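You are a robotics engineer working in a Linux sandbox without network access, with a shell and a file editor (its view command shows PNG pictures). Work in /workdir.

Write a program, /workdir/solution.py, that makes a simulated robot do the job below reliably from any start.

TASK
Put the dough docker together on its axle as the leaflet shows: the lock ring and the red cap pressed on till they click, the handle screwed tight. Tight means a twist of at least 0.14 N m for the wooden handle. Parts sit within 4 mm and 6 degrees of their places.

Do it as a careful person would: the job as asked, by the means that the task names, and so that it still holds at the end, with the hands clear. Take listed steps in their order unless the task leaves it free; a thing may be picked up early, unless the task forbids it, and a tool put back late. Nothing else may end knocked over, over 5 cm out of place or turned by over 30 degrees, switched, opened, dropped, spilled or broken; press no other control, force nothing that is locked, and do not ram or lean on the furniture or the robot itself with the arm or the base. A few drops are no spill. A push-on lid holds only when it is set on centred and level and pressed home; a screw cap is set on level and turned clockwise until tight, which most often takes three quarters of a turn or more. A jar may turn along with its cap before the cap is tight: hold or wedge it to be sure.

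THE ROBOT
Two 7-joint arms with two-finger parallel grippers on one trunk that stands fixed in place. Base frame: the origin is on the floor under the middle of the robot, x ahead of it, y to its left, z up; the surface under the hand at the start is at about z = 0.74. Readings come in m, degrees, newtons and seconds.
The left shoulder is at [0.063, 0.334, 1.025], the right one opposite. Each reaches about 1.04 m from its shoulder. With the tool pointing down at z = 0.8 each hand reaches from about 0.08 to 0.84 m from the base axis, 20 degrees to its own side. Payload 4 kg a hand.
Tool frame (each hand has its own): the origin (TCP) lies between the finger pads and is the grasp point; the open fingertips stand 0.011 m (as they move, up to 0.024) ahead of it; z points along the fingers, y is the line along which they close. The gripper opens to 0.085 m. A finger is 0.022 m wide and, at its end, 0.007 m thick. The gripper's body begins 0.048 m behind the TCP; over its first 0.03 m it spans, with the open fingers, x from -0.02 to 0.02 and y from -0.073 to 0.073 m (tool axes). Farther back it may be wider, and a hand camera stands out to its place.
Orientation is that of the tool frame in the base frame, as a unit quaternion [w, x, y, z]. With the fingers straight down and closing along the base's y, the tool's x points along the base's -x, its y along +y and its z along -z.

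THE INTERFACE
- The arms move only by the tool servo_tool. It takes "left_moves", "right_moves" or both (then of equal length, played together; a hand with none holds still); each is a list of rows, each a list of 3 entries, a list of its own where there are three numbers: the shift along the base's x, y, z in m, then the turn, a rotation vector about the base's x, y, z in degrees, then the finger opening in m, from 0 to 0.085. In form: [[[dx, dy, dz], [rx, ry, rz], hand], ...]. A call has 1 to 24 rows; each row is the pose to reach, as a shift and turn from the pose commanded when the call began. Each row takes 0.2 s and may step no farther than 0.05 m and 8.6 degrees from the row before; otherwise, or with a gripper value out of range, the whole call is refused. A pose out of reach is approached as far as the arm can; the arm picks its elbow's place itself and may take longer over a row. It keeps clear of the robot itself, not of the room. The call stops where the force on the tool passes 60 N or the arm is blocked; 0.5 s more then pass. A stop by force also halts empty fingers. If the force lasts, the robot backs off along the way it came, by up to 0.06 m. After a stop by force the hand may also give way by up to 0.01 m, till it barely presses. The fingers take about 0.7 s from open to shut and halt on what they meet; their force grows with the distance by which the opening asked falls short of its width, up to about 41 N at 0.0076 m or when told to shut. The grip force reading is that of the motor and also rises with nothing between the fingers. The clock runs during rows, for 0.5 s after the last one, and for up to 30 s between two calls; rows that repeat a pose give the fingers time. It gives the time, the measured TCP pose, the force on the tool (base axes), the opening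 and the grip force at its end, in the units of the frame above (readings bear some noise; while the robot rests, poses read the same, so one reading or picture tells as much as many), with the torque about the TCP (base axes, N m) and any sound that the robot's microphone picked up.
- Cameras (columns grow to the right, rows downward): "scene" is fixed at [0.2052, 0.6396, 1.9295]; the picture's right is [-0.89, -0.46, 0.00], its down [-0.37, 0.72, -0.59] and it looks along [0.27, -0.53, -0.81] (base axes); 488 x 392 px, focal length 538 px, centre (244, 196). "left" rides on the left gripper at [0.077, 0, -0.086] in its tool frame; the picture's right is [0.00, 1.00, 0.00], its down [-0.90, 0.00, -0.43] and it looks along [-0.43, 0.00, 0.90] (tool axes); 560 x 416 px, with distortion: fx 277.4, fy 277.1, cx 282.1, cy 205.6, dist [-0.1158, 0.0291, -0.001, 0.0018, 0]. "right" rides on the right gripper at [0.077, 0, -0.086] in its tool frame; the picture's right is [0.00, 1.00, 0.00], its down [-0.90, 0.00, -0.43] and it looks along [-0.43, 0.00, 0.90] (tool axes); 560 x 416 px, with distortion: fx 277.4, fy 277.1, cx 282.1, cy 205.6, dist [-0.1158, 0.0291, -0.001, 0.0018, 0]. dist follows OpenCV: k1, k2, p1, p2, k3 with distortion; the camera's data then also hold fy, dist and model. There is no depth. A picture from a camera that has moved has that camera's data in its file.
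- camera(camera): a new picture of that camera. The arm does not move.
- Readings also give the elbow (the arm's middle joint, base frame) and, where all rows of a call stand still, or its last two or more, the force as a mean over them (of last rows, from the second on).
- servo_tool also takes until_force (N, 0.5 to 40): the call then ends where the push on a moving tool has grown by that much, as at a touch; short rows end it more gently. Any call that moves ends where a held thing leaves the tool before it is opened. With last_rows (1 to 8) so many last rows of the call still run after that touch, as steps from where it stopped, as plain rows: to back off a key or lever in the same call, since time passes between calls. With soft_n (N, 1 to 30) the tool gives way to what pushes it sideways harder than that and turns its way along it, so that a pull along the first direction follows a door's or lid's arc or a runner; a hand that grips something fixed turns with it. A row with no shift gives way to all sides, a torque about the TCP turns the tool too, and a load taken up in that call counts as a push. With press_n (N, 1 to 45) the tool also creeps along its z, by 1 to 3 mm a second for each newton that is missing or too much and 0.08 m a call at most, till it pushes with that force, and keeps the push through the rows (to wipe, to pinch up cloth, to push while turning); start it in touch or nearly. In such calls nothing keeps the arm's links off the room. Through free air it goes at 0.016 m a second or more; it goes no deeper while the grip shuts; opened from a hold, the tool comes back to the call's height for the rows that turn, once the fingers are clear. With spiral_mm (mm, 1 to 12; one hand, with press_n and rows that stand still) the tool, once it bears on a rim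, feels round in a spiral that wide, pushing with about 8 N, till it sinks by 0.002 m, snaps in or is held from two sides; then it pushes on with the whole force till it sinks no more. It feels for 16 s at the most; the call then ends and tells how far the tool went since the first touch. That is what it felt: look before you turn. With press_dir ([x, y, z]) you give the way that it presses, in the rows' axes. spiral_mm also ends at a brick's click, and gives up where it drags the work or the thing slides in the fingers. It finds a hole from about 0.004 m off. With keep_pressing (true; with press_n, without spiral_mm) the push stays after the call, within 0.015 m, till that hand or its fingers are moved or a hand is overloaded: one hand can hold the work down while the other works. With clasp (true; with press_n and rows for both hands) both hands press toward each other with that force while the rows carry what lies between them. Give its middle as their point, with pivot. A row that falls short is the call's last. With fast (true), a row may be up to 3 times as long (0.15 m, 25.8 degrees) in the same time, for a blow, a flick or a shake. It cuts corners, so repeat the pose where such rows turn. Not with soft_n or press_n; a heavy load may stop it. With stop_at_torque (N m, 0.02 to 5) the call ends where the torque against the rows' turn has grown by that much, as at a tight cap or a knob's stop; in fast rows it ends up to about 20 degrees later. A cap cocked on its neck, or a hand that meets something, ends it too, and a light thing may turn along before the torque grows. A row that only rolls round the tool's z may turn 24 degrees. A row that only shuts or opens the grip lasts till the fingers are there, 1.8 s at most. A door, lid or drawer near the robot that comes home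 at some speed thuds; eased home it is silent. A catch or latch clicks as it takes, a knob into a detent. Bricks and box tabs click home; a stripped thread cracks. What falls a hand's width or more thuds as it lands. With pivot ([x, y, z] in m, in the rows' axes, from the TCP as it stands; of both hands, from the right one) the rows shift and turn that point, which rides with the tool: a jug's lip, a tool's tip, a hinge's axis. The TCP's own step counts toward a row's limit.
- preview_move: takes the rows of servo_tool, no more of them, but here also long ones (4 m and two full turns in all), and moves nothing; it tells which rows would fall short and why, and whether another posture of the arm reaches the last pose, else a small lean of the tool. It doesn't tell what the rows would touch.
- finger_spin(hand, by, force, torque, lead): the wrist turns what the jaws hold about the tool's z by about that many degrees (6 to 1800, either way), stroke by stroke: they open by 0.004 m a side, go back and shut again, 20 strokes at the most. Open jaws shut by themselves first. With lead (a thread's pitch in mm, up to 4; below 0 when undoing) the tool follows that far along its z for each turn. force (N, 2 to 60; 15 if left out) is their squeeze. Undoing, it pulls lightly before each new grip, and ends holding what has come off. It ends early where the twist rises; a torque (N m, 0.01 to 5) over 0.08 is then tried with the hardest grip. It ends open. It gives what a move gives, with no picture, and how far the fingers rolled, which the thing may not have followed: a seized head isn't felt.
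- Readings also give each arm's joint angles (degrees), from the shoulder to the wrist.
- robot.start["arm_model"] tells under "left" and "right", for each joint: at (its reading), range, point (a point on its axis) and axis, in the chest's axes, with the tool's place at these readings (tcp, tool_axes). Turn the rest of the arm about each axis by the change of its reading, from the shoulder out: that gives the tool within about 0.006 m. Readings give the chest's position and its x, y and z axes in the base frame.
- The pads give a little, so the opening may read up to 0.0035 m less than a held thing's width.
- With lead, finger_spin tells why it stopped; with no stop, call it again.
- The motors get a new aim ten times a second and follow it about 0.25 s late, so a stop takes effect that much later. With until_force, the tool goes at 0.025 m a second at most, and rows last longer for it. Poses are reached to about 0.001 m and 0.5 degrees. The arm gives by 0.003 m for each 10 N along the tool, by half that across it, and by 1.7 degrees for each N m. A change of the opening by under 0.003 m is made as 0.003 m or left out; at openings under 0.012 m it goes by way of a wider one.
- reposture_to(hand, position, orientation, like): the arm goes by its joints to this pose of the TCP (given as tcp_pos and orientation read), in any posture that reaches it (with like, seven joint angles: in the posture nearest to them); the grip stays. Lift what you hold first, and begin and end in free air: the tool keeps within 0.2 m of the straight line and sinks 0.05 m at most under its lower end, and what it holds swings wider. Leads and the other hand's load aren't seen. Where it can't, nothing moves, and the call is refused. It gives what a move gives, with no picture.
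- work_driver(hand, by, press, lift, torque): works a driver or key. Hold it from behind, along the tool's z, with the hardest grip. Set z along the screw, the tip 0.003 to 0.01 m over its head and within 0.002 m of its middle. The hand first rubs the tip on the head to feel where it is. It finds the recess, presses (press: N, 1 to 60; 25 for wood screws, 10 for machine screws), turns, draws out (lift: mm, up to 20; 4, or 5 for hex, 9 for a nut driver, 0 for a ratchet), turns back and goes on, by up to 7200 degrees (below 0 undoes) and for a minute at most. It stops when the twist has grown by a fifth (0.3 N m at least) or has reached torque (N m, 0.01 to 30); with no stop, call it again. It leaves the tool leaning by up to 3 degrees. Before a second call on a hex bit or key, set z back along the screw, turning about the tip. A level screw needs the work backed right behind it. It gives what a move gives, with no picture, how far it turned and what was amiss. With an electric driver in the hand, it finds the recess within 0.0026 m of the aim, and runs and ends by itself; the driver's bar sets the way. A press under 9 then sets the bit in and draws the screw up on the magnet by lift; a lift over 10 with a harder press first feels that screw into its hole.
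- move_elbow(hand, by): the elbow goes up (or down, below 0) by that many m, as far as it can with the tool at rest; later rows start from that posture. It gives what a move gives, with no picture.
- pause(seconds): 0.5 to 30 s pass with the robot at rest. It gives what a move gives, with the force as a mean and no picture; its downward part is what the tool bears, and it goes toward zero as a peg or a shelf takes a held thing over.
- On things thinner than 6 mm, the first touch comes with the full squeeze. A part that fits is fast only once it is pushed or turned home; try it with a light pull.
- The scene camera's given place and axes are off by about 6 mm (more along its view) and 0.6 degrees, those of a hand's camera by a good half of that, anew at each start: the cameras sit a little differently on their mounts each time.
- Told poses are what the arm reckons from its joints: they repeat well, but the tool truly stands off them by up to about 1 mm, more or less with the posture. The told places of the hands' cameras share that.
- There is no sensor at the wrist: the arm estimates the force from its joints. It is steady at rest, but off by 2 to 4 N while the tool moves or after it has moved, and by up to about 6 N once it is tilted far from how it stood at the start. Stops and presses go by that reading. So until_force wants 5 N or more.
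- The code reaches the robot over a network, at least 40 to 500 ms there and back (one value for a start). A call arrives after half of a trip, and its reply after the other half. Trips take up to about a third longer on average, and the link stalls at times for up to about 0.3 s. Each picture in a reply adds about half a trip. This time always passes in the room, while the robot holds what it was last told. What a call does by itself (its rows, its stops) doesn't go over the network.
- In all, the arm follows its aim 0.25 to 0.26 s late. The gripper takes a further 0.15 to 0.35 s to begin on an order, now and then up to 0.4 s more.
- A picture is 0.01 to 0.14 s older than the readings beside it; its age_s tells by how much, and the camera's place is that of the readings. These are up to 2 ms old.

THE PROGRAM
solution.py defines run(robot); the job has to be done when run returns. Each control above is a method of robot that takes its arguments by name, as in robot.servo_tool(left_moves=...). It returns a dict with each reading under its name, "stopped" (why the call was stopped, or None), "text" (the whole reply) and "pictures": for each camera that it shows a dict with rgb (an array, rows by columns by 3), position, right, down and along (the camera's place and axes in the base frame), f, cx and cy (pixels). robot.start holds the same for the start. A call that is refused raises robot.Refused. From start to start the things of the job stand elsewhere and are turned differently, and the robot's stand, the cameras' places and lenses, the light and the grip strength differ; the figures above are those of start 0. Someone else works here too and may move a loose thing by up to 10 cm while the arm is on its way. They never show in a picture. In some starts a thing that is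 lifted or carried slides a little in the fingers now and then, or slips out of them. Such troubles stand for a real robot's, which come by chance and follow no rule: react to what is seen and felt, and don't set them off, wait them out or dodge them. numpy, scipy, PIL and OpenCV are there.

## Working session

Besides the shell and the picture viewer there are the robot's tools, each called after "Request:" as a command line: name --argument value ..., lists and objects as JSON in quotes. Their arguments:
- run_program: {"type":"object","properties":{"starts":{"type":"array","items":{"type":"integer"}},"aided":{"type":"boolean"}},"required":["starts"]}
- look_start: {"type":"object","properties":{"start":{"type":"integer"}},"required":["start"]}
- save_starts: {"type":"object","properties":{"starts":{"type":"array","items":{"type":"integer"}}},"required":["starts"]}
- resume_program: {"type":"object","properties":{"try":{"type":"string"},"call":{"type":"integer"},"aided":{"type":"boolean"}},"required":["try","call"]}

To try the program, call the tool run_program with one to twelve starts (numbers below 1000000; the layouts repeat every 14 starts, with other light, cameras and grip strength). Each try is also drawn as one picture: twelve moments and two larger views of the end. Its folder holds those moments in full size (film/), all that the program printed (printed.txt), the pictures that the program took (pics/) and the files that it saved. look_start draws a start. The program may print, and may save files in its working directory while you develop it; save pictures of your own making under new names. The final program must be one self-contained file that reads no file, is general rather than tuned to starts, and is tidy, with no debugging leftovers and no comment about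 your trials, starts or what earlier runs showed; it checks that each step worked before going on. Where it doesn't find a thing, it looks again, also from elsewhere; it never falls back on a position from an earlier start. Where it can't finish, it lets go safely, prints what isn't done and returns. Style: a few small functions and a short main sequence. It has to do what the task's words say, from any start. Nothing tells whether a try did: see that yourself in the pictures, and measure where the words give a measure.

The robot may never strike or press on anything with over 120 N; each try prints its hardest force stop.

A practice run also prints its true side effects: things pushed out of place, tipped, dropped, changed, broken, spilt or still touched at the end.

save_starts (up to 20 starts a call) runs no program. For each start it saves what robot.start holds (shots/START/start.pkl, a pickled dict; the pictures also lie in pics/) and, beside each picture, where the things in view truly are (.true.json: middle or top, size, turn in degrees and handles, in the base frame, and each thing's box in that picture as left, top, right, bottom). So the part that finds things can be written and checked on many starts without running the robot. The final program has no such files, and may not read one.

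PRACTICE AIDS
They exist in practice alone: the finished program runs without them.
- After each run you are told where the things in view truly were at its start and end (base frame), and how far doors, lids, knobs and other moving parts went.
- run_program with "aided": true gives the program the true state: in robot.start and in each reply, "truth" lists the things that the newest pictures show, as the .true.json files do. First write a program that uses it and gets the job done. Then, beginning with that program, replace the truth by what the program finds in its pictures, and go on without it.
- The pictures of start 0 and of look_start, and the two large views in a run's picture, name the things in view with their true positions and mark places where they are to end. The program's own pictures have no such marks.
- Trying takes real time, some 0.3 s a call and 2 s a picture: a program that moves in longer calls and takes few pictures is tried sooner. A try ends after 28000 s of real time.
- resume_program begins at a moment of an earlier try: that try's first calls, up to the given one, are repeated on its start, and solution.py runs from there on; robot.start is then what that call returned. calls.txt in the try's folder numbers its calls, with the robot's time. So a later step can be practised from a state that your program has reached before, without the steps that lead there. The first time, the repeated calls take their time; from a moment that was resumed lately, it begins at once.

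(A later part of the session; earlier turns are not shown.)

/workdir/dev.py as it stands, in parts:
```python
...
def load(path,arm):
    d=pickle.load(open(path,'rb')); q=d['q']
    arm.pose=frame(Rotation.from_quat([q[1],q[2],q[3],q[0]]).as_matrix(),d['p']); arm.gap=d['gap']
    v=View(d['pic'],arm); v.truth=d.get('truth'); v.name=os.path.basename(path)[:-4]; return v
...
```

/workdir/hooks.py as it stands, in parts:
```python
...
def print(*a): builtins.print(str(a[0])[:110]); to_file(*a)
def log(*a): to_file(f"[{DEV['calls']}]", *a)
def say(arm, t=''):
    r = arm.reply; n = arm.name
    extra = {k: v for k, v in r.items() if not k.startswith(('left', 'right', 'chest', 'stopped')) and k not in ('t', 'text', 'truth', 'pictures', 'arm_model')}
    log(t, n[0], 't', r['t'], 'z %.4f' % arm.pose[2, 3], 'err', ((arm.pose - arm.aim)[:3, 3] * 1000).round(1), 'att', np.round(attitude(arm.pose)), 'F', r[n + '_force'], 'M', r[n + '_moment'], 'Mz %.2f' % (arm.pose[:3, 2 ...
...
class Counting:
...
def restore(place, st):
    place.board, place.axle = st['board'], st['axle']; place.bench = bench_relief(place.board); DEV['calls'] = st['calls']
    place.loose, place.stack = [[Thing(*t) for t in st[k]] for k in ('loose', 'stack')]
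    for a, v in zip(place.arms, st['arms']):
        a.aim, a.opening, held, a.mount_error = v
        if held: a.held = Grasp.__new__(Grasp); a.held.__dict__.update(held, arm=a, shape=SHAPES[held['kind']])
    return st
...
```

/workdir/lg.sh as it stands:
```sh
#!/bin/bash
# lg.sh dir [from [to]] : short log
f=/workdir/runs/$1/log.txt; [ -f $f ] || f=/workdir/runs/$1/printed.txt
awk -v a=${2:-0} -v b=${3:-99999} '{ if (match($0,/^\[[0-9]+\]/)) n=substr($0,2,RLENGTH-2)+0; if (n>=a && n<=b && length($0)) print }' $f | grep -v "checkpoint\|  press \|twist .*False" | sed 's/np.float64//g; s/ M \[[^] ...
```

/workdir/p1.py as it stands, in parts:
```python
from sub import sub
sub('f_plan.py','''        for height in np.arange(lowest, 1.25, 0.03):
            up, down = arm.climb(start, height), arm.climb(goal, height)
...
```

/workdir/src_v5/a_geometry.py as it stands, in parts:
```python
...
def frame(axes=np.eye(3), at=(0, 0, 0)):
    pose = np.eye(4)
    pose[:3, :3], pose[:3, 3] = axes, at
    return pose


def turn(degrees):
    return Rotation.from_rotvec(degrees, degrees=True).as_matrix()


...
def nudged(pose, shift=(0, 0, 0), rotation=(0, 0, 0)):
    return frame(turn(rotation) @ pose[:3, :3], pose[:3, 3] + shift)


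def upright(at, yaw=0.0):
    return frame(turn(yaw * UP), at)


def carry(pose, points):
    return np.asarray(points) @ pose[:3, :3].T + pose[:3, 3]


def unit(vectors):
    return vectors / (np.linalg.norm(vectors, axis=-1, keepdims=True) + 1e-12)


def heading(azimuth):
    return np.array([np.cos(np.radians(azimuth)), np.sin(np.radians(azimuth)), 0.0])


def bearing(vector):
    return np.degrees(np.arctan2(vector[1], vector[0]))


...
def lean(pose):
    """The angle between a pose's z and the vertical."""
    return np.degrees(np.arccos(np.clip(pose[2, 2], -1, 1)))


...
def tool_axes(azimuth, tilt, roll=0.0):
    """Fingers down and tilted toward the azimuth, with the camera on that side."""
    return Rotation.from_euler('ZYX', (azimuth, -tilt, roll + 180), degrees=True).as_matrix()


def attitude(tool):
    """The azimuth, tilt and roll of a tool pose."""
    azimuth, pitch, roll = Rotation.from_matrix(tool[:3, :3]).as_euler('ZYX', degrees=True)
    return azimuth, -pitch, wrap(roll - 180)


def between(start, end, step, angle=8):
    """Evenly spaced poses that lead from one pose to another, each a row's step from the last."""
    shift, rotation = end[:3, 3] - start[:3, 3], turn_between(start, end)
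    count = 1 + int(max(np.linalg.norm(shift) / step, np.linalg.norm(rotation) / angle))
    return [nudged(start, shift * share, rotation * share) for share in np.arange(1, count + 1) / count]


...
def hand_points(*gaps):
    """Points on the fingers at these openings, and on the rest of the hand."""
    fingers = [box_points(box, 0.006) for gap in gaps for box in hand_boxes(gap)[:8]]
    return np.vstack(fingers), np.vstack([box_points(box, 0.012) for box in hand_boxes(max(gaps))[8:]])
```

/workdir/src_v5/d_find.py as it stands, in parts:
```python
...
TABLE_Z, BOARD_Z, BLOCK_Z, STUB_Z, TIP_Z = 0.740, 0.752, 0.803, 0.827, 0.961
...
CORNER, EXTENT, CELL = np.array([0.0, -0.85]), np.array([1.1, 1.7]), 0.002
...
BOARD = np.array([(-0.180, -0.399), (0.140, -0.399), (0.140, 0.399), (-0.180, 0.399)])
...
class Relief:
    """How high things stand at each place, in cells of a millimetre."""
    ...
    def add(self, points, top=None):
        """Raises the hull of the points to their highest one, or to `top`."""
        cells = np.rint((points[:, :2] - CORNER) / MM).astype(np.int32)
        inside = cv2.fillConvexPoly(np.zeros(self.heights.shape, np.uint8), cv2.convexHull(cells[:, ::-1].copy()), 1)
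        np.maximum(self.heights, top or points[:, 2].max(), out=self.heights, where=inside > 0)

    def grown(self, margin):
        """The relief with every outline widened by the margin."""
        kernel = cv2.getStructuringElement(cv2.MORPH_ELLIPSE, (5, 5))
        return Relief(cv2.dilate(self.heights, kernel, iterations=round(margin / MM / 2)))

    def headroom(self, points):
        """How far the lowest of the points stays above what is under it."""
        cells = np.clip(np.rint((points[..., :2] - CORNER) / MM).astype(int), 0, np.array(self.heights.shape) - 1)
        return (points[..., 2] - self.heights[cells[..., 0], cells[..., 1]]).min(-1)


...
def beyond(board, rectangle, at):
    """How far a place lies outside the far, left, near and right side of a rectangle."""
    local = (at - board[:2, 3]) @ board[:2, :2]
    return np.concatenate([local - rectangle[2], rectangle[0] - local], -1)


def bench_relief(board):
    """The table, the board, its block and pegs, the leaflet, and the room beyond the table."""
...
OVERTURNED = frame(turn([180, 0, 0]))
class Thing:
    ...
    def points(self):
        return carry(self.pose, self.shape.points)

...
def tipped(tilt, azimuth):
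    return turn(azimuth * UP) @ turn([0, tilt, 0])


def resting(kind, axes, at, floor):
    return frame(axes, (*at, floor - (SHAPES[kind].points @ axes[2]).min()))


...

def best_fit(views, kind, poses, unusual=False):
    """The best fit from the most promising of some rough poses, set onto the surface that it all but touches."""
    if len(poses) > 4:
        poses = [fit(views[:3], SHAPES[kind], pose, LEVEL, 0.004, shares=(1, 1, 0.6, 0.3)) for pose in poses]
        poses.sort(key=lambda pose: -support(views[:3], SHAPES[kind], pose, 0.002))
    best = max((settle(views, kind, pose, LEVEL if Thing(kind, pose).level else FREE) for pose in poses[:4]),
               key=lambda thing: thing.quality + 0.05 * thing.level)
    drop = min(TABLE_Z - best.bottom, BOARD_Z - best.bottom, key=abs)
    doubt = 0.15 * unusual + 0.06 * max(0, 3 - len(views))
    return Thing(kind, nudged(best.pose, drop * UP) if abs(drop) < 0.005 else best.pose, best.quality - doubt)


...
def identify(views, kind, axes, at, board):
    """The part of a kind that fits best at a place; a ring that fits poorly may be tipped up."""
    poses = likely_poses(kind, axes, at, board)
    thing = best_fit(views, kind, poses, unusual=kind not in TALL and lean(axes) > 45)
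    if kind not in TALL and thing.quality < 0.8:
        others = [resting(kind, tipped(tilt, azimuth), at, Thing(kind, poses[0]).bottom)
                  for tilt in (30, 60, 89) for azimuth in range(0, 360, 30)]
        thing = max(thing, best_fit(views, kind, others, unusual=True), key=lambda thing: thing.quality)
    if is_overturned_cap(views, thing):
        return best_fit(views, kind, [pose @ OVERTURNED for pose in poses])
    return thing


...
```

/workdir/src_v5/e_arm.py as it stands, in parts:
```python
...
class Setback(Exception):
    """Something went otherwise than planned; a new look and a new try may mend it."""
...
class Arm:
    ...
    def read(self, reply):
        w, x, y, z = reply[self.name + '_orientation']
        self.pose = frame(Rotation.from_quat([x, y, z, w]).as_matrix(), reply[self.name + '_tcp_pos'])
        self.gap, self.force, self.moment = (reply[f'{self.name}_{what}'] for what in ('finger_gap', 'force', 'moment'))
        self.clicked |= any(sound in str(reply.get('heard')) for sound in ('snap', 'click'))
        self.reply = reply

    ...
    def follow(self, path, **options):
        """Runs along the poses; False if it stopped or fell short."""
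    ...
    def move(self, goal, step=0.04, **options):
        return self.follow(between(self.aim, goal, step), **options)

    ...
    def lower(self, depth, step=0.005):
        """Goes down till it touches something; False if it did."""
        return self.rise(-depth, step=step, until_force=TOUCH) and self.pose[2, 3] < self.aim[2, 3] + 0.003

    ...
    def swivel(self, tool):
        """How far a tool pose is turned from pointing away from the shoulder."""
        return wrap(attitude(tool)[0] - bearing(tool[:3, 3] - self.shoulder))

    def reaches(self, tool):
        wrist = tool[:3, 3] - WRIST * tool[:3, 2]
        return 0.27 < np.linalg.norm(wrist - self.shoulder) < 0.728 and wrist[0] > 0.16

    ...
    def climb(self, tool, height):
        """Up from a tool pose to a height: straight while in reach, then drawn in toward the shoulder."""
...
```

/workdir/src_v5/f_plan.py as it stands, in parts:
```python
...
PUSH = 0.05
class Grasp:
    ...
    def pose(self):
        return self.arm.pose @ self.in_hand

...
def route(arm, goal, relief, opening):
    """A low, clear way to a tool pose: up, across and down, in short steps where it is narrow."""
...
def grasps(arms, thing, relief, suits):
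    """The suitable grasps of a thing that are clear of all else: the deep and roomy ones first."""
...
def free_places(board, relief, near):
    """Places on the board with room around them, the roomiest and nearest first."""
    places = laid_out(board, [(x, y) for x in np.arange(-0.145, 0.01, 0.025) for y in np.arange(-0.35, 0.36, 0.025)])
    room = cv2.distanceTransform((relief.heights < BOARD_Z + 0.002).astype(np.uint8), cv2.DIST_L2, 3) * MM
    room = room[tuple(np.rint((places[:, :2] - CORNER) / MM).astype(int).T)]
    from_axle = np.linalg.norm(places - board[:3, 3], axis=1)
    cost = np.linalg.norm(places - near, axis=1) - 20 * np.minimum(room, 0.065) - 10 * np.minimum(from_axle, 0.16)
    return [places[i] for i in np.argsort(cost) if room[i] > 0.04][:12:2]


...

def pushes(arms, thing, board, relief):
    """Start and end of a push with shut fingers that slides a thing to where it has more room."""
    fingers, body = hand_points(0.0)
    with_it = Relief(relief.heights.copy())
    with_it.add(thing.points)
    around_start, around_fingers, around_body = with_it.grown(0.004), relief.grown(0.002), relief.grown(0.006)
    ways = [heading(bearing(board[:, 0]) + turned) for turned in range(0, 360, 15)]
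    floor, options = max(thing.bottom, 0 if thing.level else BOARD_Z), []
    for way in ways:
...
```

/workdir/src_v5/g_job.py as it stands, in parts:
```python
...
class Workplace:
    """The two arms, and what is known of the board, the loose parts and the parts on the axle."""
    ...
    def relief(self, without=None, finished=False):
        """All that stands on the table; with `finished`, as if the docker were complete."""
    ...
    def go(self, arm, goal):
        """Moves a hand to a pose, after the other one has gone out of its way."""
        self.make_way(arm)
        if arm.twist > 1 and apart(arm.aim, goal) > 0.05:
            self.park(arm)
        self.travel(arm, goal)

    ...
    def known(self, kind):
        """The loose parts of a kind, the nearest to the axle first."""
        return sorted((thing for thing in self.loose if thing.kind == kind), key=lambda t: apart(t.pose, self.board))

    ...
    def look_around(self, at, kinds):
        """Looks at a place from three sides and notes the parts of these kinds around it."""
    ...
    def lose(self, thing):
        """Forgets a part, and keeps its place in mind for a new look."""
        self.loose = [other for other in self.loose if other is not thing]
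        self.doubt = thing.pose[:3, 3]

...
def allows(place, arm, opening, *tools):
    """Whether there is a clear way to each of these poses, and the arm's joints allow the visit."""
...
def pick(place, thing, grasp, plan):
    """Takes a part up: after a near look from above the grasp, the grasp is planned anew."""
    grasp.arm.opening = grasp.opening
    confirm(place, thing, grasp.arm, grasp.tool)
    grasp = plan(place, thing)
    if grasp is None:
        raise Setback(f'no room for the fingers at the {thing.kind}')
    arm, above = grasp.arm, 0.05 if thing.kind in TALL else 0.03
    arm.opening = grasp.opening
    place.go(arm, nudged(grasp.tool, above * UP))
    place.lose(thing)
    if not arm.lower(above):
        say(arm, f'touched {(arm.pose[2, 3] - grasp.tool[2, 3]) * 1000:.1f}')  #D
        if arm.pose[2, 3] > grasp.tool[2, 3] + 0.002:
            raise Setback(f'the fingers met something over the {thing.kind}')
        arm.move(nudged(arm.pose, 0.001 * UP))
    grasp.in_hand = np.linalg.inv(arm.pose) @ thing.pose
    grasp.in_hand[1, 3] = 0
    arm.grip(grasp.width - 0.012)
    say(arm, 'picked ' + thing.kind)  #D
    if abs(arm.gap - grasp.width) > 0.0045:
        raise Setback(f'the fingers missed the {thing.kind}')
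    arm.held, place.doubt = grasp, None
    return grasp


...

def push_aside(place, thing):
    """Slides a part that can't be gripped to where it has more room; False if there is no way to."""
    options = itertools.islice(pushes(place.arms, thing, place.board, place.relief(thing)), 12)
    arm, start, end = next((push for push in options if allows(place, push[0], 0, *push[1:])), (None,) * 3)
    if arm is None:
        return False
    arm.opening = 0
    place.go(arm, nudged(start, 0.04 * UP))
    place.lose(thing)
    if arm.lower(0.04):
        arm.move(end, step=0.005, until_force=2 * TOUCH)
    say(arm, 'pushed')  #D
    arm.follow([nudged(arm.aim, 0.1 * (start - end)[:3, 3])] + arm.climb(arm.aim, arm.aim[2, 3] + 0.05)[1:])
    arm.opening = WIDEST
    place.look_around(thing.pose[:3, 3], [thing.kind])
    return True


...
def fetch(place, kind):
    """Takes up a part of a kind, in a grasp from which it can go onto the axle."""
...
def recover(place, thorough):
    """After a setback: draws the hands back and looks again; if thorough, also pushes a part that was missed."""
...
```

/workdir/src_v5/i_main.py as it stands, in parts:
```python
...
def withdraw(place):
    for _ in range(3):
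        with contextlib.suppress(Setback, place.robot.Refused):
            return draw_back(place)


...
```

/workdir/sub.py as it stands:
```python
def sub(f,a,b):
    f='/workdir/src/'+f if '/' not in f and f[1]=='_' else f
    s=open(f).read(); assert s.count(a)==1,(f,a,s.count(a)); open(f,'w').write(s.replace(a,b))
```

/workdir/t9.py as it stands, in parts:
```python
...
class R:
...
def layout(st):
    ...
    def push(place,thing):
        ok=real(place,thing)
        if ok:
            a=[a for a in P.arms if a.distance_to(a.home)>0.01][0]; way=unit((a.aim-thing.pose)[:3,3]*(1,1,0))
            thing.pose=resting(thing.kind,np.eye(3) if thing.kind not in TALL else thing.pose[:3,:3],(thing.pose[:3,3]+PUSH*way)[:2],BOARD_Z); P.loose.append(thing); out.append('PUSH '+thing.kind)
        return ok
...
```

```bash
cd /workdir && python3 - <<'E'
from sub import sub
sub('d_find.py',"""    def headroom(self, points):
        \"\"\"How far the lowest of the points stays above what is under it.\"\"\"
        cells = np.clip(np.rint((points[..., :2] - CORNER) / MM).astype(int), 0, np.array(self.heights.shape) - 1)
        return (points[..., 2] - self.heights[cells[..., 0], cells[..., 1]]).min(-1)
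""","""    def cells(self, points):
        return tuple(np.clip(np.rint((points[:, :2] - CORNER) / MM).astype(int), 0, np.array(self.heights.shape) - 1).T)

    def headroom(self, points):
        \"\"\"How far the lowest of the points stays above what is under it.\"\"\"
        return (points[:, 2] - self.heights[self.cells(points)]).min()

    def room(self, points):
        \"\"\"How far each point lies from anything that stands higher than the board.\"\"\"
        low = (self.heights < BOARD_Z + 0.002).astype(np.uint8)
        return cv2.distanceTransform(low, cv2.DIST_L2, 3)[self.cells(points)] * MM
""")
sub('f_plan.py',"""    room = cv2.distanceTransform((relief.heights < BOARD_Z + 0.002).astype(np.uint8), cv2.DIST_L2, 3) * MM
    room = room[tuple(np.rint((places[:, :2] - CORNER) / MM).astype(int).T)]
    from_axle = np.linalg.norm(places - board[:3, 3], axis=1)
""","""    room, from_axle = relief.room(places), np.linalg.norm(places - board[:3, 3], axis=1)
""")
s=open('src/f_plan.py').read(); i=s.index('def pushes(')
s=s[:i]+'''def push_ways(thing, board, relief):
    """Ways to slide a thing and the tool's axes for it: first those that give it room, with a plain posture."""
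    ways = np.array([heading(bearing(board[:, 0]) + turned) for turned in range(0, 360, 15)])
    goals, options = thing.pose[:3, 3] + PUSH * ways, []
    from_axle, from_edge = np.linalg.norm(goals - board[:3, 3], axis=1), abs(beyond(board, BOARD, goals[:, :2]).max(1))
    gains = np.minimum(from_axle, 0.14) + np.minimum(relief.room(goals), 0.08) + np.minimum(from_edge, 0.03)
    for way, gain in zip(ways, gains):
        if all(relief.headroom(thing.points + share * PUSH * way) > -0.002 for share in (0.3, 0.6, 1)):
            for turned, tilt, spin in itertools.product((0, 15, -15, 90, -90, 180), (15, 30, 42), (0, 90, -90)):
                axes = tool_axes(bearing(way) + turned, tilt) @ turn(spin * UP)
                options.append(((abs(tilt - 30) + abs(turned) + abs(spin) / 4) / 600 - gain, way, axes))
    return [option[1:] for option in sorted(options, key=lambda option: option[0])]


def pushes(arms, thing, board, relief, on_top):
    """Start and end of a stroke with shut fingers that slides a thing, from behind it or from on top of it."""
    fingers, body = hand_points(0.0)
    with_it = Relief(relief.heights.copy())
    with_it.add(thing.points)
    around_start, around_fingers, around_body = with_it.grown(0.004), relief.grown(0.002), relief.grown(0.006)
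    for way, axes in push_ways(thing, board, relief):
        tips = fingers @ axes.T
        low = tips[tips[:, 2] < tips[:, 2].min() + (0.001 if on_top else 0.008)]
        middle = thing.pose[:3, 3] - low.mean(0)
        behind = 0 if on_top else ((middle + low) @ way).max() - (thing.points @ way).min() + 0.012
        floor = thing.top if on_top else max(thing.bottom, 0 if thing.level else BOARD_Z)
        start = frame(axes, (*(middle - behind * way)[:2], floor + 0.002 - tips[:, 2].min()))
        end = nudged(start, (PUSH + min(behind, 0.012)) * way)
        if around_start.headroom(carry(start, fingers)) > 0.001 and all(
                around_fingers.headroom(carry(tool, fingers)) > 0.001 and around_body.headroom(carry(tool, body)) > 0.005
                for tool in [start] + between(start, end, 0.01)):
            for arm in sorted(arms, key=lambda arm: np.linalg.norm(middle - arm.shoulder)):
                if arm.reaches(start) and arm.reaches(end) and abs(arm.swivel(start)) < 150:
                    yield arm, start, end


'''
open('src/f_plan.py','w').write(s)
E
grep -n "headroom(" src/*.py | grep -v "carry(\|def " ; cat > t35.py <<'E'
# why no push: t35.py cp kind
import dev
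from t9 import *
exec(open('hooks.py').read().split('def restore')[1].split('TNAMES')[0].join(['def restore','']))
DEV={}
P=Workplace(R); restore(P,pickle.load(open(sys.argv[1],'rb')))
t=P.known(sys.argv[2])[0]; print(t.pose, lean(t.pose), t.bottom, beyond(P.board,BOARD,t.pose[:2,3]))
rel=P.relief(t); w=push_ways(t,P.board,rel); print(len(w), sorted({round(bearing(x[0])) for x in w}))
for top in (0,1):
    o=list(itertools.islice(pushes(P.arms,t,P.board,rel,top),12)); print(top,[(a.name[0],np.round(attitude(s)).tolist(),round(bearing((e-s)[:3,3])),route(a,nudged(s,0.03*UP),P.relief(),0) is not None,route(a,nudged(e,0.03*UP),P.relief(),0) is not None) for a,s,e in o])
print([(g.arm.name,np.round(attitude(g.tool)).tolist(),g.tilt) for g in itertools.islice(grasps(P.arms,t,rel,bool),5)])
print([a.aim[:3,3] for a in P.arms])
E
python3 t35.py runs/026_start50/cp_s12.pkl collar
```

```text
src/f_plan.py:169:        if all(relief.headroom(thing.points + share * PUSH * way) > -0.002 for share in (0.3, 0.6, 1)):
[[ 0.9959 -0.0905 -0.      0.4506]
 [ 0.0905  0.9959  0.      0.0685]
 [ 0.     -0.      1.      0.7437]
 [ 0.      0.      0.      1.    ]] 1.7724801500257912e-05 0.7400029636140768 [-0.3256 -0.3668  0.0056 -0.4312]
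486 [-165, -150, -135, -120, 120, 135, 150, 165, 180]
0 []
1 [('l', [180.0, 30.0, 0.0], 180, True, True), ('r', [180.0, 30.0, 0.0], 180, True, True), ('l', [180.0, 30.0, 0.0], 165, True, True), ('r', [180.0, 30.0, 0.0], 165, True, True), ('l', [180.0, 15.0, 0.0], 180, True, True), ('r', [180.0, 15.0, 0.0], 180, True, True), ('l', [180.0, 30.0, 0.0], -165, True, True), ('r', [180.0, 30.0, 0.0], -165, True, True), ('l', [180.0, 15.0, 0.0], 165, True, True), ('r', [180.0, 15.0, 0.0], 165, True, True), ('l', [180.0, 15.0, 0.0], -165, True, True), ('r', [180.0, 15.0, 0.0], -165, True, True)]
[]
[array([0.6413, 0.0322, 0.9952]), array([ 0.5 , -0.48,  1.08])]
```

```bash
cd /workdir && python3 - <<'E'
from sub import sub
sub('d_find.py','''def best_fit(views, kind, poses, unusual=False):''','''def sunk(thing, board):
    """How deep a thing would reach into the board."""
    points = thing.points
    return np.minimum(BOARD_Z - points[:, 2], -beyond(board, BOARD, points[:, :2]).max(1)).max()


def best_fit(views, kind, poses, board, unusual=False):''')
sub('d_find.py','''               key=lambda thing: thing.quality + 0.05 * thing.level)''','''               key=lambda thing: thing.quality + 0.05 * thing.level - 50 * max(0, sunk(thing, board) - 0.002))''')
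sub('d_find.py','best_fit(views, kind, poses, unusual=kind','best_fit(views, kind, poses, board, unusual=kind')
sub('d_find.py','best_fit(views, kind, others, unusual=True)','best_fit(views, kind, others, board, unusual=True)')
sub('d_find.py','[pose @ OVERTURNED for pose in poses])','[pose @ OVERTURNED for pose in poses], board)')
sub('g_job.py','''    if grasp is None:
        raise Setback(f'no room''','''    if grasp is None:
        place.lose(thing)
        raise Setback(f'no room''')
sub('g_job.py','''    options = itertools.islice(pushes(place.arms, thing, place.board, place.relief(thing)), 12)
    arm, start, end = next((push for push in options if allows(place, push[0], 0, *push[1:])), (None,) * 3)
    if arm is None:
        return False
    arm.opening = 0
    place.go(arm, nudged(start, 0.04 * UP))
    place.lose(thing)
    if arm.lower(0.04):
        arm.move(end, step=0.005, until_force=2 * TOUCH)
    say(arm, 'pushed')  #D
    arm.follow([nudged(arm.aim, 0.1 * (start - end)[:3, 3])] + arm.climb(arm.aim, arm.aim[2, 3] + 0.05)[1:])
    arm.opening = WIDEST
    place.look_around(thing.pose[:3, 3], [thing.kind])
    return True
''','''    for on_top in (False, True):
        for arm, start, end in itertools.islice(pushes(place.arms, thing, place.board, place.relief(thing), on_top), 12):
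            if allows(place, arm, 0, start, end):
                arm.opening = 0
                place.go(arm, nudged(start, 0.04 * UP))
                place.lose(thing)
                (drag if on_top else shove)(arm, (end - start)[:3, 3])
                say(arm, f'pushed {thing.kind} on top {on_top} by {(end - start)[:2, 3]}')  #D
                arm.follow(arm.climb(arm.aim, start[2, 3] + 0.05))
                arm.opening = WIDEST
                place.look_around(thing.pose[:3, 3], [thing.kind])
                return True
    return False
''')
sub('g_job.py','''def push_aside(place, thing):''','''def shove(arm, stroke):
    if arm.lower(0.04):
        arm.move(nudged(arm.aim, stroke), step=0.005, until_force=2 * TOUCH)
        arm.move(nudged(arm.aim, -0.1 * stroke))


def drag(arm, stroke):
    """Bears on a part, or into its bore, and draws it along."""
    arm.lower(0.04)
    arm.lower(0.008, step=0.002)
    say(arm, 'on top')  #D
    arm.move(nudged(arm.pose, -0.004 * UP))
    say(arm, 'bearing')  #D
    arm.move(nudged(arm.aim, stroke), step=0.005, until_force=3 * TOUCH)


def push_aside(place, thing):''')
E
cat x7.py; grep -n checkpoint runs/026_start44/log.txt | tail -2; grep -n checkpoint runs/026_start48/log.txt | tail -1; cat build.py; cat x8.py
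```

```text
def run(robot):
    place = Workplace(Counting(robot)); restore(place, STATE)
    try:
        n = len(place.stack)
        if STATE.get('name', '')[:1] == 'f': insist(place, FASTENINGS[place.stack[-1].kind], place.stack[-1].kind)
        for kind, seat in STEPS[n:]:
            checkpoint(place, f's{len(place.stack)}')
            insist(place, mount, kind, seat)
            if kind in FASTENINGS:
                checkpoint(place, f'f{len(place.stack)}')
                insist(place, FASTENINGS[kind], kind)
    except GiveUp as reason:
        print('gave up', reason)
    withdraw(place)
90:[237] checkpoint s8
98:[255] checkpoint s9
35:[111] checkpoint s2
import glob,sys,pickle,base64,re
# build.py final | build.py exp.py [checkpoint.pkl]
src=''.join(open(f).read() for f in sorted(glob.glob('/workdir/src/*.py')))
if sys.argv[1]=='final':
    src=''.join(l for l in src.splitlines(True) if not l.rstrip().endswith('#D'))
    src=src.rstrip()+'\n'
else:
    src+='\n'+open('hooks.py').read()
    if len(sys.argv)>2:
        b=open(sys.argv[2],'rb').read(); print('resume at call',pickle.loads(b)['calls'])
        src+=f'import base64\nSTATE=pickle.loads(base64.b64decode({base64.b64encode(b)!r}))\n'
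    src+=open(sys.argv[1]).read()
compile(src,'solution.py','exec'); open('solution.py','w').write(src); print(len(src.splitlines()),'lines')

def run(robot):
    place = Workplace(Counting(robot)); insist(place, Workplace.begin)
    real = place.look_around
    for kind, n in (('cap', 2), ('lock ring', 2), ('core', 1), ('collar', 1), ('spacer', 1), ('wheel', 1)):
        try:
            thing = [t for t in place.known(kind) if t.level][0]
            thing.examined = True
            for i in range(n):
                def plan(place, thing):
                    relief = place.relief(thing); places, grown = free_places(place.board, relief, thing.pose[:3, 3]), relief.grown(0.008)
                    def lie(g):
                        if i == 0:
                            g.true = g.in_hand.copy()
                        return g.width == WIDTHS[kind] and attitude(g.tool)[1] > 40
                    for g in itertools.islice(grasps(place.arms, thing, relief, lie), 300):
                        for at in places:
                            for sw in (0, 45, -45, 90, -90, 135, -135):
                                axes = tool_axes(bearing(at - g.arm.shoulder) + sw, attitude(g.tool)[1] - 90)
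                                tool = frame(axes, at - axes @ g.in_hand[:3, 3])
                                if i == 1 and lean(tool @ g.in_hand) < 150: continue
                                tool = nudged(tool, (BOARD_Z - carry(tool @ g.in_hand, g.shape.points)[:, 2].min()) * UP)
                                f, b = hand_points(g.width, g.width + 0.02)
                                if g.arm.reaches(tool) and grown.headroom(carry(tool, f)) > 0 and grown.headroom(carry(tool, b)) > 0.01 and grown.headroom(carry(tool @ g.in_hand, g.shape.points)) > -0.001 and allows(place, g.arm, g.opening, g.tool, tool):
                                    g.goal = tool
                                    return g
                g = plan(place, thing)
                if g is None: log('no plan', kind); break
                g = pick(place, thing, g, plan); arm = g.arm
                place.go(arm, nudged(g.goal, 0.018 * UP)); arm.lower(0.012); arm.lower(0.006, step=0.002)
                thing, arm.held = Thing(kind, g.pose), None
                thing.examined = True
                arm.grip(g.width + 0.02); place.loose.append(thing)
                arm.follow(arm.climb(arm.aim, arm.aim[2, 3] + 0.06))
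                log('scrambled', kind, thing.pose[:3, 3], round(lean(thing.pose)), off_truth(kind, thing.pose))
            kept_ = list(place.loose); looks = place.look_from
            def look_from(arm, tools):
                vs = looks(arm, tools)
                for j, v in enumerate(vs): keep(v, f'odd{j}', [(kind, thing.pose)])
                return vs
            place.look_from = look_from; place.lose(thing); place.look_around(thing.pose[:3, 3], NEEDED); place.loose = kept_; place.look_from = looks
        except (Setback, robot.Refused) as e:
            log('setback', e); recover(place, False)
    checkpoint(place, 'odd')
    withdraw(place)
    place.loose = []; place.look_everywhere(); withdraw(place)
    log('END')
```

```bash
cd /workdir && sed 's/STEPS\[n:\]/STEPS[n:n+1]/' x7.py > x9.py && python3 build.py x9.py runs/026_start44/cp_s9.pkl
```

```text
resume at call 255
1668 lines
```

Request:
resume_program --try "026_start44" --call 255

```text
start 44: the program ran to its end; ended at 566 s after 39 calls; force stops 0; side effects: none; picture: runs/027_start44/film.png
truly, at the start (base frame, m): brass collar middle [0.505, 0.119, 0.756], turned 134.0 degrees; brass collar middle [0.558, 0.09, 0.756], turned -39.0 degrees; square core middle [0.754, 0.062, 0.805], turned 98.0 degrees; spiked wheel middle [0.759, 0.156, 0.757], turned -115.0 degrees; spacer ring middle [0.652, -0.134, 0.757], turned -161.0 degrees; spiked wheel middle [0.652, 0.394, 0.757], turned -157.0 degrees; spacer ring middle [0.848, -0.157, 0.754], turned -57.0 degrees; spiked wheel middle [0.733, 0.402, 0.757], turned -86.0 degrees; spacer ring middle [0.691, 0.139, 0.757], turned 103.0 degrees; spiked wheel middle [0.639, 0.275, 0.757], turned -50.0 degrees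; spacer ring middle [0.725, -0.174, 0.757], turned 174.0 degrees; spiked wheel middle [0.643, 0.483, 0.755], turned 128.0 degrees; lock ring middle [0.731, 0.472, 0.756], turned -153.0 degrees; wooden handle middle [0.707, -0.015, 0.764], turned -56.0 degrees; handle cap middle [0.614, 0.063, 0.76], turned 18.0 degrees; docker axle middle [0.688, 0.079, 0.856], turned -86.0 degrees
truly, at the end (base frame, m): brass collar middle [0.505, 0.119, 0.756], turned 134.0 degrees; square core middle [0.688, 0.079, 0.888], turned -176.0 degrees; spiked wheel middle [0.688, 0.079, 0.845], turned -176.0 degrees; spacer ring middle [0.688, 0.078, 0.875], turned -175.0 degrees; spiked wheel middle [0.688, 0.078, 0.884], turned -176.0 degrees; spacer ring middle [0.688, 0.079, 0.914], turned 5.0 degrees; spiked wheel middle [0.688, 0.079, 0.904], turned -87.0 degrees; spacer ring middle [0.688, 0.079, 0.855], turned -176.0 degrees; spiked wheel middle [0.688, 0.079, 0.865], turned -85.0 degrees; spacer ring middle [0.688, 0.079, 0.894], turned -176.0 degrees; spiked wheel middle [0.643, 0.483, 0.755], turned 128.0 degrees; lock ring middle [0.731, 0.472, 0.756], turned -153.0 degrees; wooden handle middle [0.583, -0.179, 0.764], turned -164.0 degrees; handle cap middle [0.614, 0.063, 0.76], turned 18.0 degrees
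```

```bash
cd /workdir && W=250 ./lg.sh 027_start44; sed 's/STEPS\[n:\]/STEPS[n:n+2]/' x7.py > x9.py; python3 build.py x9.py runs/026_start48/cp_s2.pkl
```

```text
[262] found [('spacer', [0.847, -0.156, 0.754], 40, (0.84))]
[267] pushed spacer on top False by [0.0464 -0.0411] r z 0.7795 err [0.2 -0.5 0.1] att [-27. 42. 0.] F [-2.3, 4.3, 0.7] gap 0.0 q [33, 70, 27, 54, 16, 33, -68] 
[274] found [('spacer', [0.862, -0.158, 0.745], 0, (0.85))]
[277] confirm spacer [-0.6 -0.1 0. ] [0. 0. -0.8] [0.85]
[281] picked spacer r z 0.7668 err [0.7 -0.3 -0.1] att [7. 32. 0.] F [-1.4, 4.0, 0.7] gap 0.0317 q [13, 66, 0, 56, 8, 26, -13] 
[283] held spacer ref 0.0 slid 0.0 [0.3 -0.3 0. ] 0.8 0.87 
[283] sight [0.6872 0.0785] [-0.2 -0.1] 0.5 0.91
[286] offer (0, 0) depth 10.0 off [0.2 0.5] r z 0.9569 err [0.2 0.5 -0.2] att [63. 32. 0.] F [0.5, 3.1, 1.1] gap 0.0317 q [12, 51, -31, 59, 7, 47, 33] 
[287] low 0.9099 r z 0.9368 err [0.3 0.5 -0.2] att [63. 32. 0.] F [0.2, 2.9, -0.5] gap 0.0317 q [11, 52, -31, 61, 7, 44, 33] 
[290] inspect spacer -0.3 0.95 [-0.2 0.4] others [] 
resume at call 111
1668 lines
```

Request:
resume_program --try "026_start48" --call 111

```text
start 48: the program ran to its end; ended at 346 s after 52 calls; force stops 0; side effects: none; picture: runs/028_start48/film.png
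truly, at the start (base frame, m): brass collar middle [0.477, -0.243, 0.75], turned 80.0 degrees; brass collar middle [0.531, -0.258, 0.756], turned -161.0 degrees; square core middle [0.772, -0.067, 0.805], turned -177.0 degrees; spiked wheel middle [0.711, 0.056, 0.757], turned -122.0 degrees; spacer ring middle [0.617, -0.097, 0.757], turned -108.0 degrees; spiked wheel middle [0.647, 0.223, 0.757], turned -159.0 degrees; spacer ring middle [0.78, -0.364, 0.757], turned 156.0 degrees; spiked wheel middle [0.835, 0.249, 0.755], turned 63.0 degrees; spacer ring middle [0.722, -0.305, 0.757], turned 21.0 degrees; spiked wheel middle [0.617, 0.06, 0.757], turned -118.0 degrees; spacer ring middle [0.661, -0.314, 0.757], turned 172.0 degrees; spiked wheel middle [0.647, 0.329, 0.754], turned 153.0 degrees; lock ring middle [0.744, 0.303, 0.756], turned 166.0 degrees; wooden handle middle [0.691, -0.152, 0.764], turned -19.0 degrees; handle cap middle [0.591, -0.169, 0.76], turned -96.0 degrees; docker axle middle [0.673, -0.084, 0.856], turned -93.0 degrees
truly, at the end (base frame, m): brass collar middle [0.477, -0.242, 0.75], turned 80.0 degrees; square core middle [0.673, -0.083, 0.888], turned 86.0 degrees; spiked wheel middle [0.673, -0.083, 0.845], turned 177.0 degrees; spacer ring middle [0.673, -0.083, 0.855], turned -94.0 degrees; spiked wheel middle [0.647, 0.223, 0.757], turned -159.0 degrees; spacer ring middle [0.78, -0.364, 0.757], turned 156.0 degrees; spiked wheel middle [0.835, 0.249, 0.755], turned 63.0 degrees; spacer ring middle [0.722, -0.305, 0.757], turned 21.0 degrees; spiked wheel middle [0.617, 0.06, 0.757], turned -118.0 degrees; spacer ring middle [0.661, -0.314, 0.757], turned 172.0 degrees; spiked wheel middle [0.647, 0.329, 0.754], turned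 153.0 degrees; lock ring middle [0.744, 0.303, 0.756], turned 166.0 degrees; wooden handle middle [0.565, -0.33, 0.764], turned -180.0 degrees; handle cap middle [0.591, -0.169, 0.76], turned -96.0 degrees; wooden tray middle [0.585, 0.662, 0.755], turned -93.0 degrees
```

```bash
cd /workdir && grep -E "sight|offer" runs/028_start48/log.txt | cut -c1-90; cat > x10.py <<'E'

def run(robot):
    global pushes
    place = Workplace(Counting(robot)); restore(place, STATE); real = pushes
    push_aside(place, place.known('spacer')[0])
    pushes = lambda *a: real(*a) if a[-1] else iter(())
    for kind in ('spacer', 'collar', 'lock ring', 'wheel', 'cap', 'handle'):
        try:
            t = place.known(kind)[0]; log('DRAG', kind, t.pose[:3, 3], round(lean(t.pose)))
            log(push_aside(place, t))
        except (Setback, robot.Refused) as e:
            log('setback', e); recover(place, False)
    withdraw(place)
E
python3 build.py x10.py runs/026_start44/cp_s9.pkl
```

```text
[133] sight [ 0.6714 -0.0834] [ 1.  -0.1] -1.1 0.53
[136]   offer (0, 0) depth 9.9 off [0.3 0.1] l t 294.3 z 0.9539 err [0.3 0.  0. ] att [-79
[151] sight [ 0.6721 -0.0835] [ 0.7 -0.1] -0.5 0.94
[154]   offer (0, 0) depth 9.7 off [0.2 0.1] r t 329.2 z 0.9574 err [ 0.2  0.1 -0.4] att [
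resume at call 255
1667 lines
```

Request:
resume_program --try "026_start44" --call 255

```text
start 44: the program ran to its end; ended at 707 s after 109 calls; force stops 0; side effects: none; picture: runs/029_start44/film.png
truly, at the start (base frame, m): brass collar middle [0.505, 0.119, 0.756], turned 134.0 degrees; brass collar middle [0.558, 0.09, 0.756], turned -39.0 degrees; square core middle [0.754, 0.062, 0.805], turned 98.0 degrees; spiked wheel middle [0.759, 0.156, 0.757], turned -115.0 degrees; spacer ring middle [0.652, -0.134, 0.757], turned -161.0 degrees; spiked wheel middle [0.652, 0.394, 0.757], turned -157.0 degrees; spacer ring middle [0.848, -0.157, 0.754], turned -57.0 degrees; spiked wheel middle [0.733, 0.402, 0.757], turned -86.0 degrees; spacer ring middle [0.691, 0.139, 0.757], turned 103.0 degrees; spiked wheel middle [0.639, 0.275, 0.757], turned -50.0 degrees; spacer ring middle [0.725, -0.174, 0.757], turned 174.0 degrees; spiked wheel middle [0.643, 0.483, 0.755], turned 128.0 degrees; lock ring middle [0.731, 0.472, 0.756], turned -153.0 degrees; wooden handle middle [0.707, -0.015, 0.764], turned -56.0 degrees; handle cap middle [0.614, 0.063, 0.76], turned 18.0 degrees; docker axle middle [0.688, 0.079, 0.856], turned -86.0 degrees
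truly, at the end (base frame, m): brass collar middle [0.549, 0.133, 0.756], turned 134.0 degrees; square core middle [0.688, 0.079, 0.888], turned -176.0 degrees; spiked wheel middle [0.688, 0.079, 0.845], turned -176.0 degrees; spacer ring middle [0.688, 0.078, 0.875], turned -175.0 degrees; spiked wheel middle [0.688, 0.078, 0.884], turned -176.0 degrees; spiked wheel middle [0.688, 0.079, 0.904], turned -87.0 degrees; spacer ring middle [0.688, 0.079, 0.855], turned -176.0 degrees; spiked wheel middle [0.688, 0.079, 0.865], turned -85.0 degrees; spacer ring middle [0.688, 0.079, 0.894], turned -176.0 degrees; spiked wheel middle [0.643, 0.483, 0.755], turned 128.0 degrees; lock ring middle [0.747, 0.499, 0.751], turned -166.0 degrees; wooden handle middle [0.633, -0.175, 0.764], turned -165.0 degrees; handle cap middle [0.618, 0.015, 0.76], turned 18.0 degrees
```

```bash
cd /workdir && W=230 ./lg.sh 029_start44 | grep -v "drifted\|True$\|bore" | sed 's/ gap 0.0 q \[[^]]*\]//'
```

```text
[261] pushed spacer on top False by [0.0464 -0.0411] r z 0.7800 err [0.6 0.1 0.6] att [-27. 42. -0.] F [-1.6, 4.6, -0.4] 
[268] found [('spacer', [0.862, -0.158, 0.745], 0, (0.84))]
[268] DRAG spacer [0.8624 -0.1575 0.745 ] 0
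[270] RESYNC r z 0.8181 err [0.6 1.1 0.7] att [4. 42. -0.] F [-2.4, 5.2, 0.8] 
[273] on top r z 0.7693 err [-0. -0.9 -0.1] att [3. 42. -0.] F [-1.0, 4.6, -0.6] 
[274] bearing r z 0.7667 err [-1.2 -1.8 1.4] att [3. 42. -0.] F [-9.9, 1.2, 12.4] 
[275] pushed spacer on top True by [0.049 -0.01 ] r z 0.7665 err [-0.3 -0.5 1.2] att [3. 42. -0.] F [-3.4, 3.9, 3.8] 
[279] RESYNC r z 0.8790 err [0. -1.6 -1. ] att [12. 25. 0.] F [0.1, 4.4, 0.6] gap 0.0851 q [7, 57, -12, 51, 14, 48, -7] 
[283] found [('spacer', [0.91, -0.169, 0.745], 0, (0.81))]
[283] DRAG collar [0.5043 0.1192 0.7557] 0
[284] RESYNC r z 1.0806 err [-1.2 0.8 0.6] att [-19. 4. -0.] F [-0.2, 2.3, -1.5] gap 0.0851 q [-28, 19, -13, 78, 4, 80, -4] 
[289] on top l z 0.7849 err [0. 0.4 -0.1] att [19. 30. -0.] F [0.8, 2.2, 2.6] stopped in row 5 (left hand): the force on the tool changed by as much 
[290] bearing l z 0.7847 err [0.3 -0.1 3.8] att [19. 30. -0.] F [-1.3, 2.5, 10.3] 
[291] pushed collar on top True by [0.0474 0.0159] l z 0.7850 err [-0. -1.7 4.1] att [19. 30. -1.] F [-4.3, 0.9, 9.2] 
[300] found [('collar', [0.548, 0.133, 0.756], 0, (0.86))]
[300] DRAG lock ring [0.7295 0.4727 0.7565] 0
[304] on top l z 0.7811 err [-0.1 -0.2 -0.4] att [63. 30. 0.] F [-2.3, 2.0, 2.5] 
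[305] bearing l z 0.7806 err [0.3 0. 3.5] att [64. 30. -0.] F [-4.0, 1.4, 6.4] 
[306] pushed lock ring on top True by [0.0223 0.0447] l z 0.7771 err [0.5 0.2 0. ] att [63. 30. 0.] F [-2.3, 0.5, 0.7] 
[313] found [('lock ring', [0.746, 0.498, 0.751], 22, (0.81))]
[313] DRAG wheel [0.6417 0.4825 0.7546] 21
[317] on top l z 0.7905 err [0.3 0.3 0.7] att [78. 30. -0.] F [-2.1, 1.1, 2.7] 
[318] bearing l z 0.7864 err [-0.1 -0.2 -0.1] att [78. 30. -0.] F [-1.7, 1.5, 2.3] 
[319] pushed wheel on top True by [0.01 0.049] l z 0.7861 err [0.5 0.5 -0.4] att [78. 30. -0.] F [-3.0, -0.4, 1.1] 
[326] found [('wheel', [0.642, 0.483, 0.755], 21, (0.83))]
[326] DRAG cap [0.6125 0.0637 0.7605] 0
[332] on top l z 0.7892 err [0.1 0.2 0. ] att [-161. -0. 42.] F [1.9, 2.6, 3.9] stopped in row 5 (left hand): the force on the tool changed by as much 
[333] bearing l z 0.7890 err [0.4 -0.1 3.8] att [-161. -0. 42.] F [-0.3, 3.3, 9.0] 
[334] pushed cap on top True by [0.0031 -0.0499] l z 0.7890 err [1. 1.4 3.8] att [-161. -0. 42.] F [2.8, 4.3, 7.5] 
[343] found [('cap', [0.618, 0.015, 0.761], 0, (0.9))]
[343] DRAG handle [0.5829 -0.1785 0.764 ] 90
[349] on top r z 0.8021 err [1.4 0.1 -0. ] att [4. 30. -0.] F [-1.1, 4.3, -0.6] stopped in row 5 (right hand): the force on the tool changed by as muc 
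[350] bearing r z 0.8018 err [0.6 0. 3.7] att [4. 30. -0.] F [-3.4, 2.8, 6.4] 
[351] pushed handle on top True by [0.0499 0.0031] r z 0.8017 err [1.3 0.8 3.6] att [4. 31. 0.] F [-1.6, 2.9, 6.6] 
[355] RESYNC r z 0.8797 err [1.5 -0.7 -0.3] att [16. 25. -0.] F [0.0, 3.4, -0.1] gap 0.0851 q [0, 27, -22, 116, 38, 16, -35] 
[359] found [('handle', [0.633, -0.174, 0.764], 90, (0.79))]
```

```bash
cd /workdir && python3 - <<'E'
from sub import sub
sub('f_plan.py','''    from_axle, from_edge = np.linalg.norm(goals - board[:3, 3], axis=1), abs(beyond(board, BOARD, goals[:, :2]).max(1))
    gains = np.minimum(from_axle, 0.14) + np.minimum(relief.room(goals), 0.08) + np.minimum(from_edge, 0.03)
''','''    from_axle = np.linalg.norm(goals - board[:3, 3], axis=1)
    from_edge = beyond(board, BOARD, goals[:, :2]).max(1) * np.sign(BOARD_Z - 0.005 - thing.bottom)
    gains = np.minimum(from_axle, 0.14) + np.minimum(relief.room(goals), 0.08) + np.minimum(from_edge, 0.03) \\
        - 0.5 * np.maximum(np.abs(goals[:, 0] - 0.6), 0.15)
''')
sub('f_plan.py','''abs(spin) / 4) / 600 - gain''','''abs(spin) / 4) / 4000 - gain''')
sub('g_job.py','''    arm.lower(0.008, step=0.002)
    say(arm, 'on top')  #D
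    arm.move(nudged(arm.pose, -0.004 * UP))
''','''    arm.lower(thing.top - thing.pose[2, 3] + 0.002, step=0.002)
    say(arm, 'on top')  #D
    arm.move(nudged(arm.pose, -0.003 * UP))
''')
sub('g_job.py','def drag(arm, stroke):','def drag(arm, thing, stroke):')
sub('g_job.py','''                (drag if on_top else shove)(arm, (end - start)[:3, 3])
''','''                if on_top:
                    drag(arm, thing, (end - start)[:3, 3])
                else:
                    shove(arm, (end - start)[:3, 3])
''')
E
cat > t36.py <<'E'
# blind zones: single parts in hard places
import dev
from t9 import *
def sample(rng,B,bench,kind,cat):
    sh=SHAPES[kind]
    for _ in range(20000):
        loc=rng.uniform((-0.33,-0.55),(0.27,0.55)); 
        if cat=='block': loc=rng.uniform(-0.08,0.08,2)
        if cat=='leaf': loc=rng.uniform((0.08,-0.26),(0.14,0.26))
        if cat=='peg': loc=rng.uniform((-0.04,-0.16),(0.10,-0.08))
        at=carry(B,(*loc,0))[:2]; out=beyond(B,BOARD,at)
        axes=turn(rng.uniform(0,360)*UP)@(turn([0,90,0]) if kind=='handle' else np.eye(3))
        if cat=='lean':
            if kind in TALL: cat='edge'; continue
            if not 0.001<out.max()<0.4*sh.radius or np.sort(out)[-2]>-0.03 or (out.argmax()==0 and abs(loc[1])<0.215+sh.radius): continue
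            tilt={'wheel':21,'spacer':42,'lock ring':32}.get(kind,42)
            return Thing(kind,resting(kind,tipped(tilt,bearing(B[:,0])+90*out.argmax()),at,TABLE_Z),1),loc
        if cat=='edge' and not 0<out.max()<sh.radius+0.02+0.02*(kind=='handle'): continue
        if cat=='table' and out.max()<0.03: continue
        t=Thing(kind,resting(kind,axes,at,BOARD_Z if out.max()<0 else TABLE_Z),1)
        if bench.headroom(np.vstack([t.points,(t.points+t.pose[:3,3])/2]))>-0.001: return t,loc
def one(n):
    cv2.setNumThreads(1); t0=time.time(); rng=np.random.default_rng(n); out=[]
    kind=['collar','spacer','wheel','lock ring','handle','cap','core'][n%7]; cat=['block','leaf','peg','lean','edge','table'][n//7%6]
    P=Workplace(R); P.board,_=layout(int(rng.integers(14))); B=P.board; P.bench=bench_relief(B)
    t,loc=sample(rng,B,P.bench,kind,cat); t.examined=True; P.loose=[t]; at=t.pose[:2,3].copy()
    i=max(i for i,s in enumerate(STEPS) if s[0]==kind)
    P.stack=[Thing(k,upright((*B[:2,3],z+SHAPES[k].height/2)),1) for k,z in STEPS[:i]]
    def follow(a,path,**o): a.aim=a.pose=path[-1]; a.gap=max(a.opening,a.opening+0.012); return True
    Arm.follow=follow; Arm.can_follow=lambda *a:True
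    for a in P.arms: a.aim=a.pose=a.home
    dev.confirm=lambda place,thing,arm,tool: place.go(arm, arm.climb(tool, tool[2, 3] + 0.07)[-1])
    def around(at,kinds):
        t=P.loose[-1]; t.examined=True
        if t.quality==0: t.quality=1; out.append(f'relay')
    P.look_around=around
    def moved(thing,stroke,how):
        at=thing.pose[:2,3]+PUSH*unit(stroke)[:2]; o=beyond(B,BOARD,thing.pose[:2,3])
        if not thing.level: at=thing.pose[:2,3]+heading(bearing(B[:,0])+90*o.argmax())[:2]*(thing.shape.radius+0.002-o.max())
        P.loose=[Thing(kind,resting(kind,thing.pose[:3,:3] if thing.level else np.eye(3),at,BOARD_Z if beyond(B,BOARD,at).max()<0 else TABLE_Z),1)]; out.append(f'{how}{bearing(stroke):.0f}')
    lose=P.lose
    def lose2(t): P.last=t; lose(t)
    P.lose=lose2
    dev.shove=lambda a,s: moved(P.last,s,'shove'); dev.drag=lambda a,t,s: moved(t,s,'drag')
    try: fetch(P,kind)
    except (Setback,GiveUp) as e: out.append('FAIL '+str(e)[-22:])
    return n,kind,cat,loc.round(3),at.round(2),out,round(time.time()-t0)
if __name__=='__main__':
    a=list(map(int,sys.argv[1:])); ns=range(*a) if len(a)==2 else a; S={}
    with Pool(2) as p:
        for r in p.imap(one,ns):
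            S.setdefault(r[2],[]).append('F' if 'FAIL' in str(r[5]) else str(len(r[5])))
            if 'FAIL' in str(r[5]) or len(r[5])>2 or len(a)!=2: print(*r,flush=True)
    for c in S: print(c,''.join(S[c]))
E
time timeout 560 python3 t36.py 0 126
```

```text
block 000010001002000000100
leaf 000120000002000000200
peg 000010000001000000100
lean 111111011111101111110
edge 000010000002000000100
table 000110000001000000100
real	1m40.123s
user	3m15.023s
sys	0m2.644s
```

```bash
cd /workdir && time timeout 575 python3 t36.py 126 756
```

```text
137 handle leaf [ 0.084 -0.004] [ 0.76 -0.09] ['shove-93', 'relay', 'relay'] 4
168 collar block [0.049 0.016] [ 0.71 -0.09] ['FAIL her gripped nor pushed'] 4
214 handle block [ 0.064 -0.005] [ 0.72 -0.11] ['relay', 'relay', 'relay', 'relay', 'relay', 'FAIL way to take the handle'] 20
256 handle block [0.012 0.063] [ 0.69 -0.02] ['relay', 'relay', 'relay'] 7
263 handle leaf [ 0.115 -0.092] [ 0.8  -0.12] ['relay', 'relay', 'relay'] 4
298 handle block [0.069 0.008] [ 0.74 -0.08] ['shove72', 'relay', 'relay'] 4
389 handle leaf [ 0.12  -0.222] [ 0.82 -0.13] ['relay', 'relay', 'relay'] 4
445 handle lean [ 0.143 -0.443] [ 0.86 -0.35] ['shove-131', 'relay', 'relay'] 3
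459 handle table [0.261 0.289] [0.92 0.19] ['shove1', 'shove1', 'FAIL her gripped nor pushed'] 4
591 lock ring block [ 0.069 -0.017] [ 0.72 -0.12] ['relay', 'FAIL clear way for the hand'] 17
718 handle block [ 0.061 -0.002] [0.74 0.09] ['shove-87', 'shove63', 'relay', 'relay'] 5
block 0101200F0012000000F1000003000100300010020000101000000100000020000002000000200011F200000020010001002001400
leaf 000030000002000010100000030000002000000200000030000002000000200100010000102000000110000020000002000000200
peg 000020000001000000200000020000002000000200000020000002000000200000010000001000000200000010000002000000200
lean 111121011111101111210111121011112101111210111121011113101111210111111011111101111210111121012111101111110
edge 000010000001000000200000010000001000000100000010000002000000100000010000001000000100000010000001000000100
table 00002000000100000020000001000000100000020000002000000F000000200000010000001000000100010010000001000000200
real	8m47.387s
user	17m19.462s
sys	0m6.884s
```

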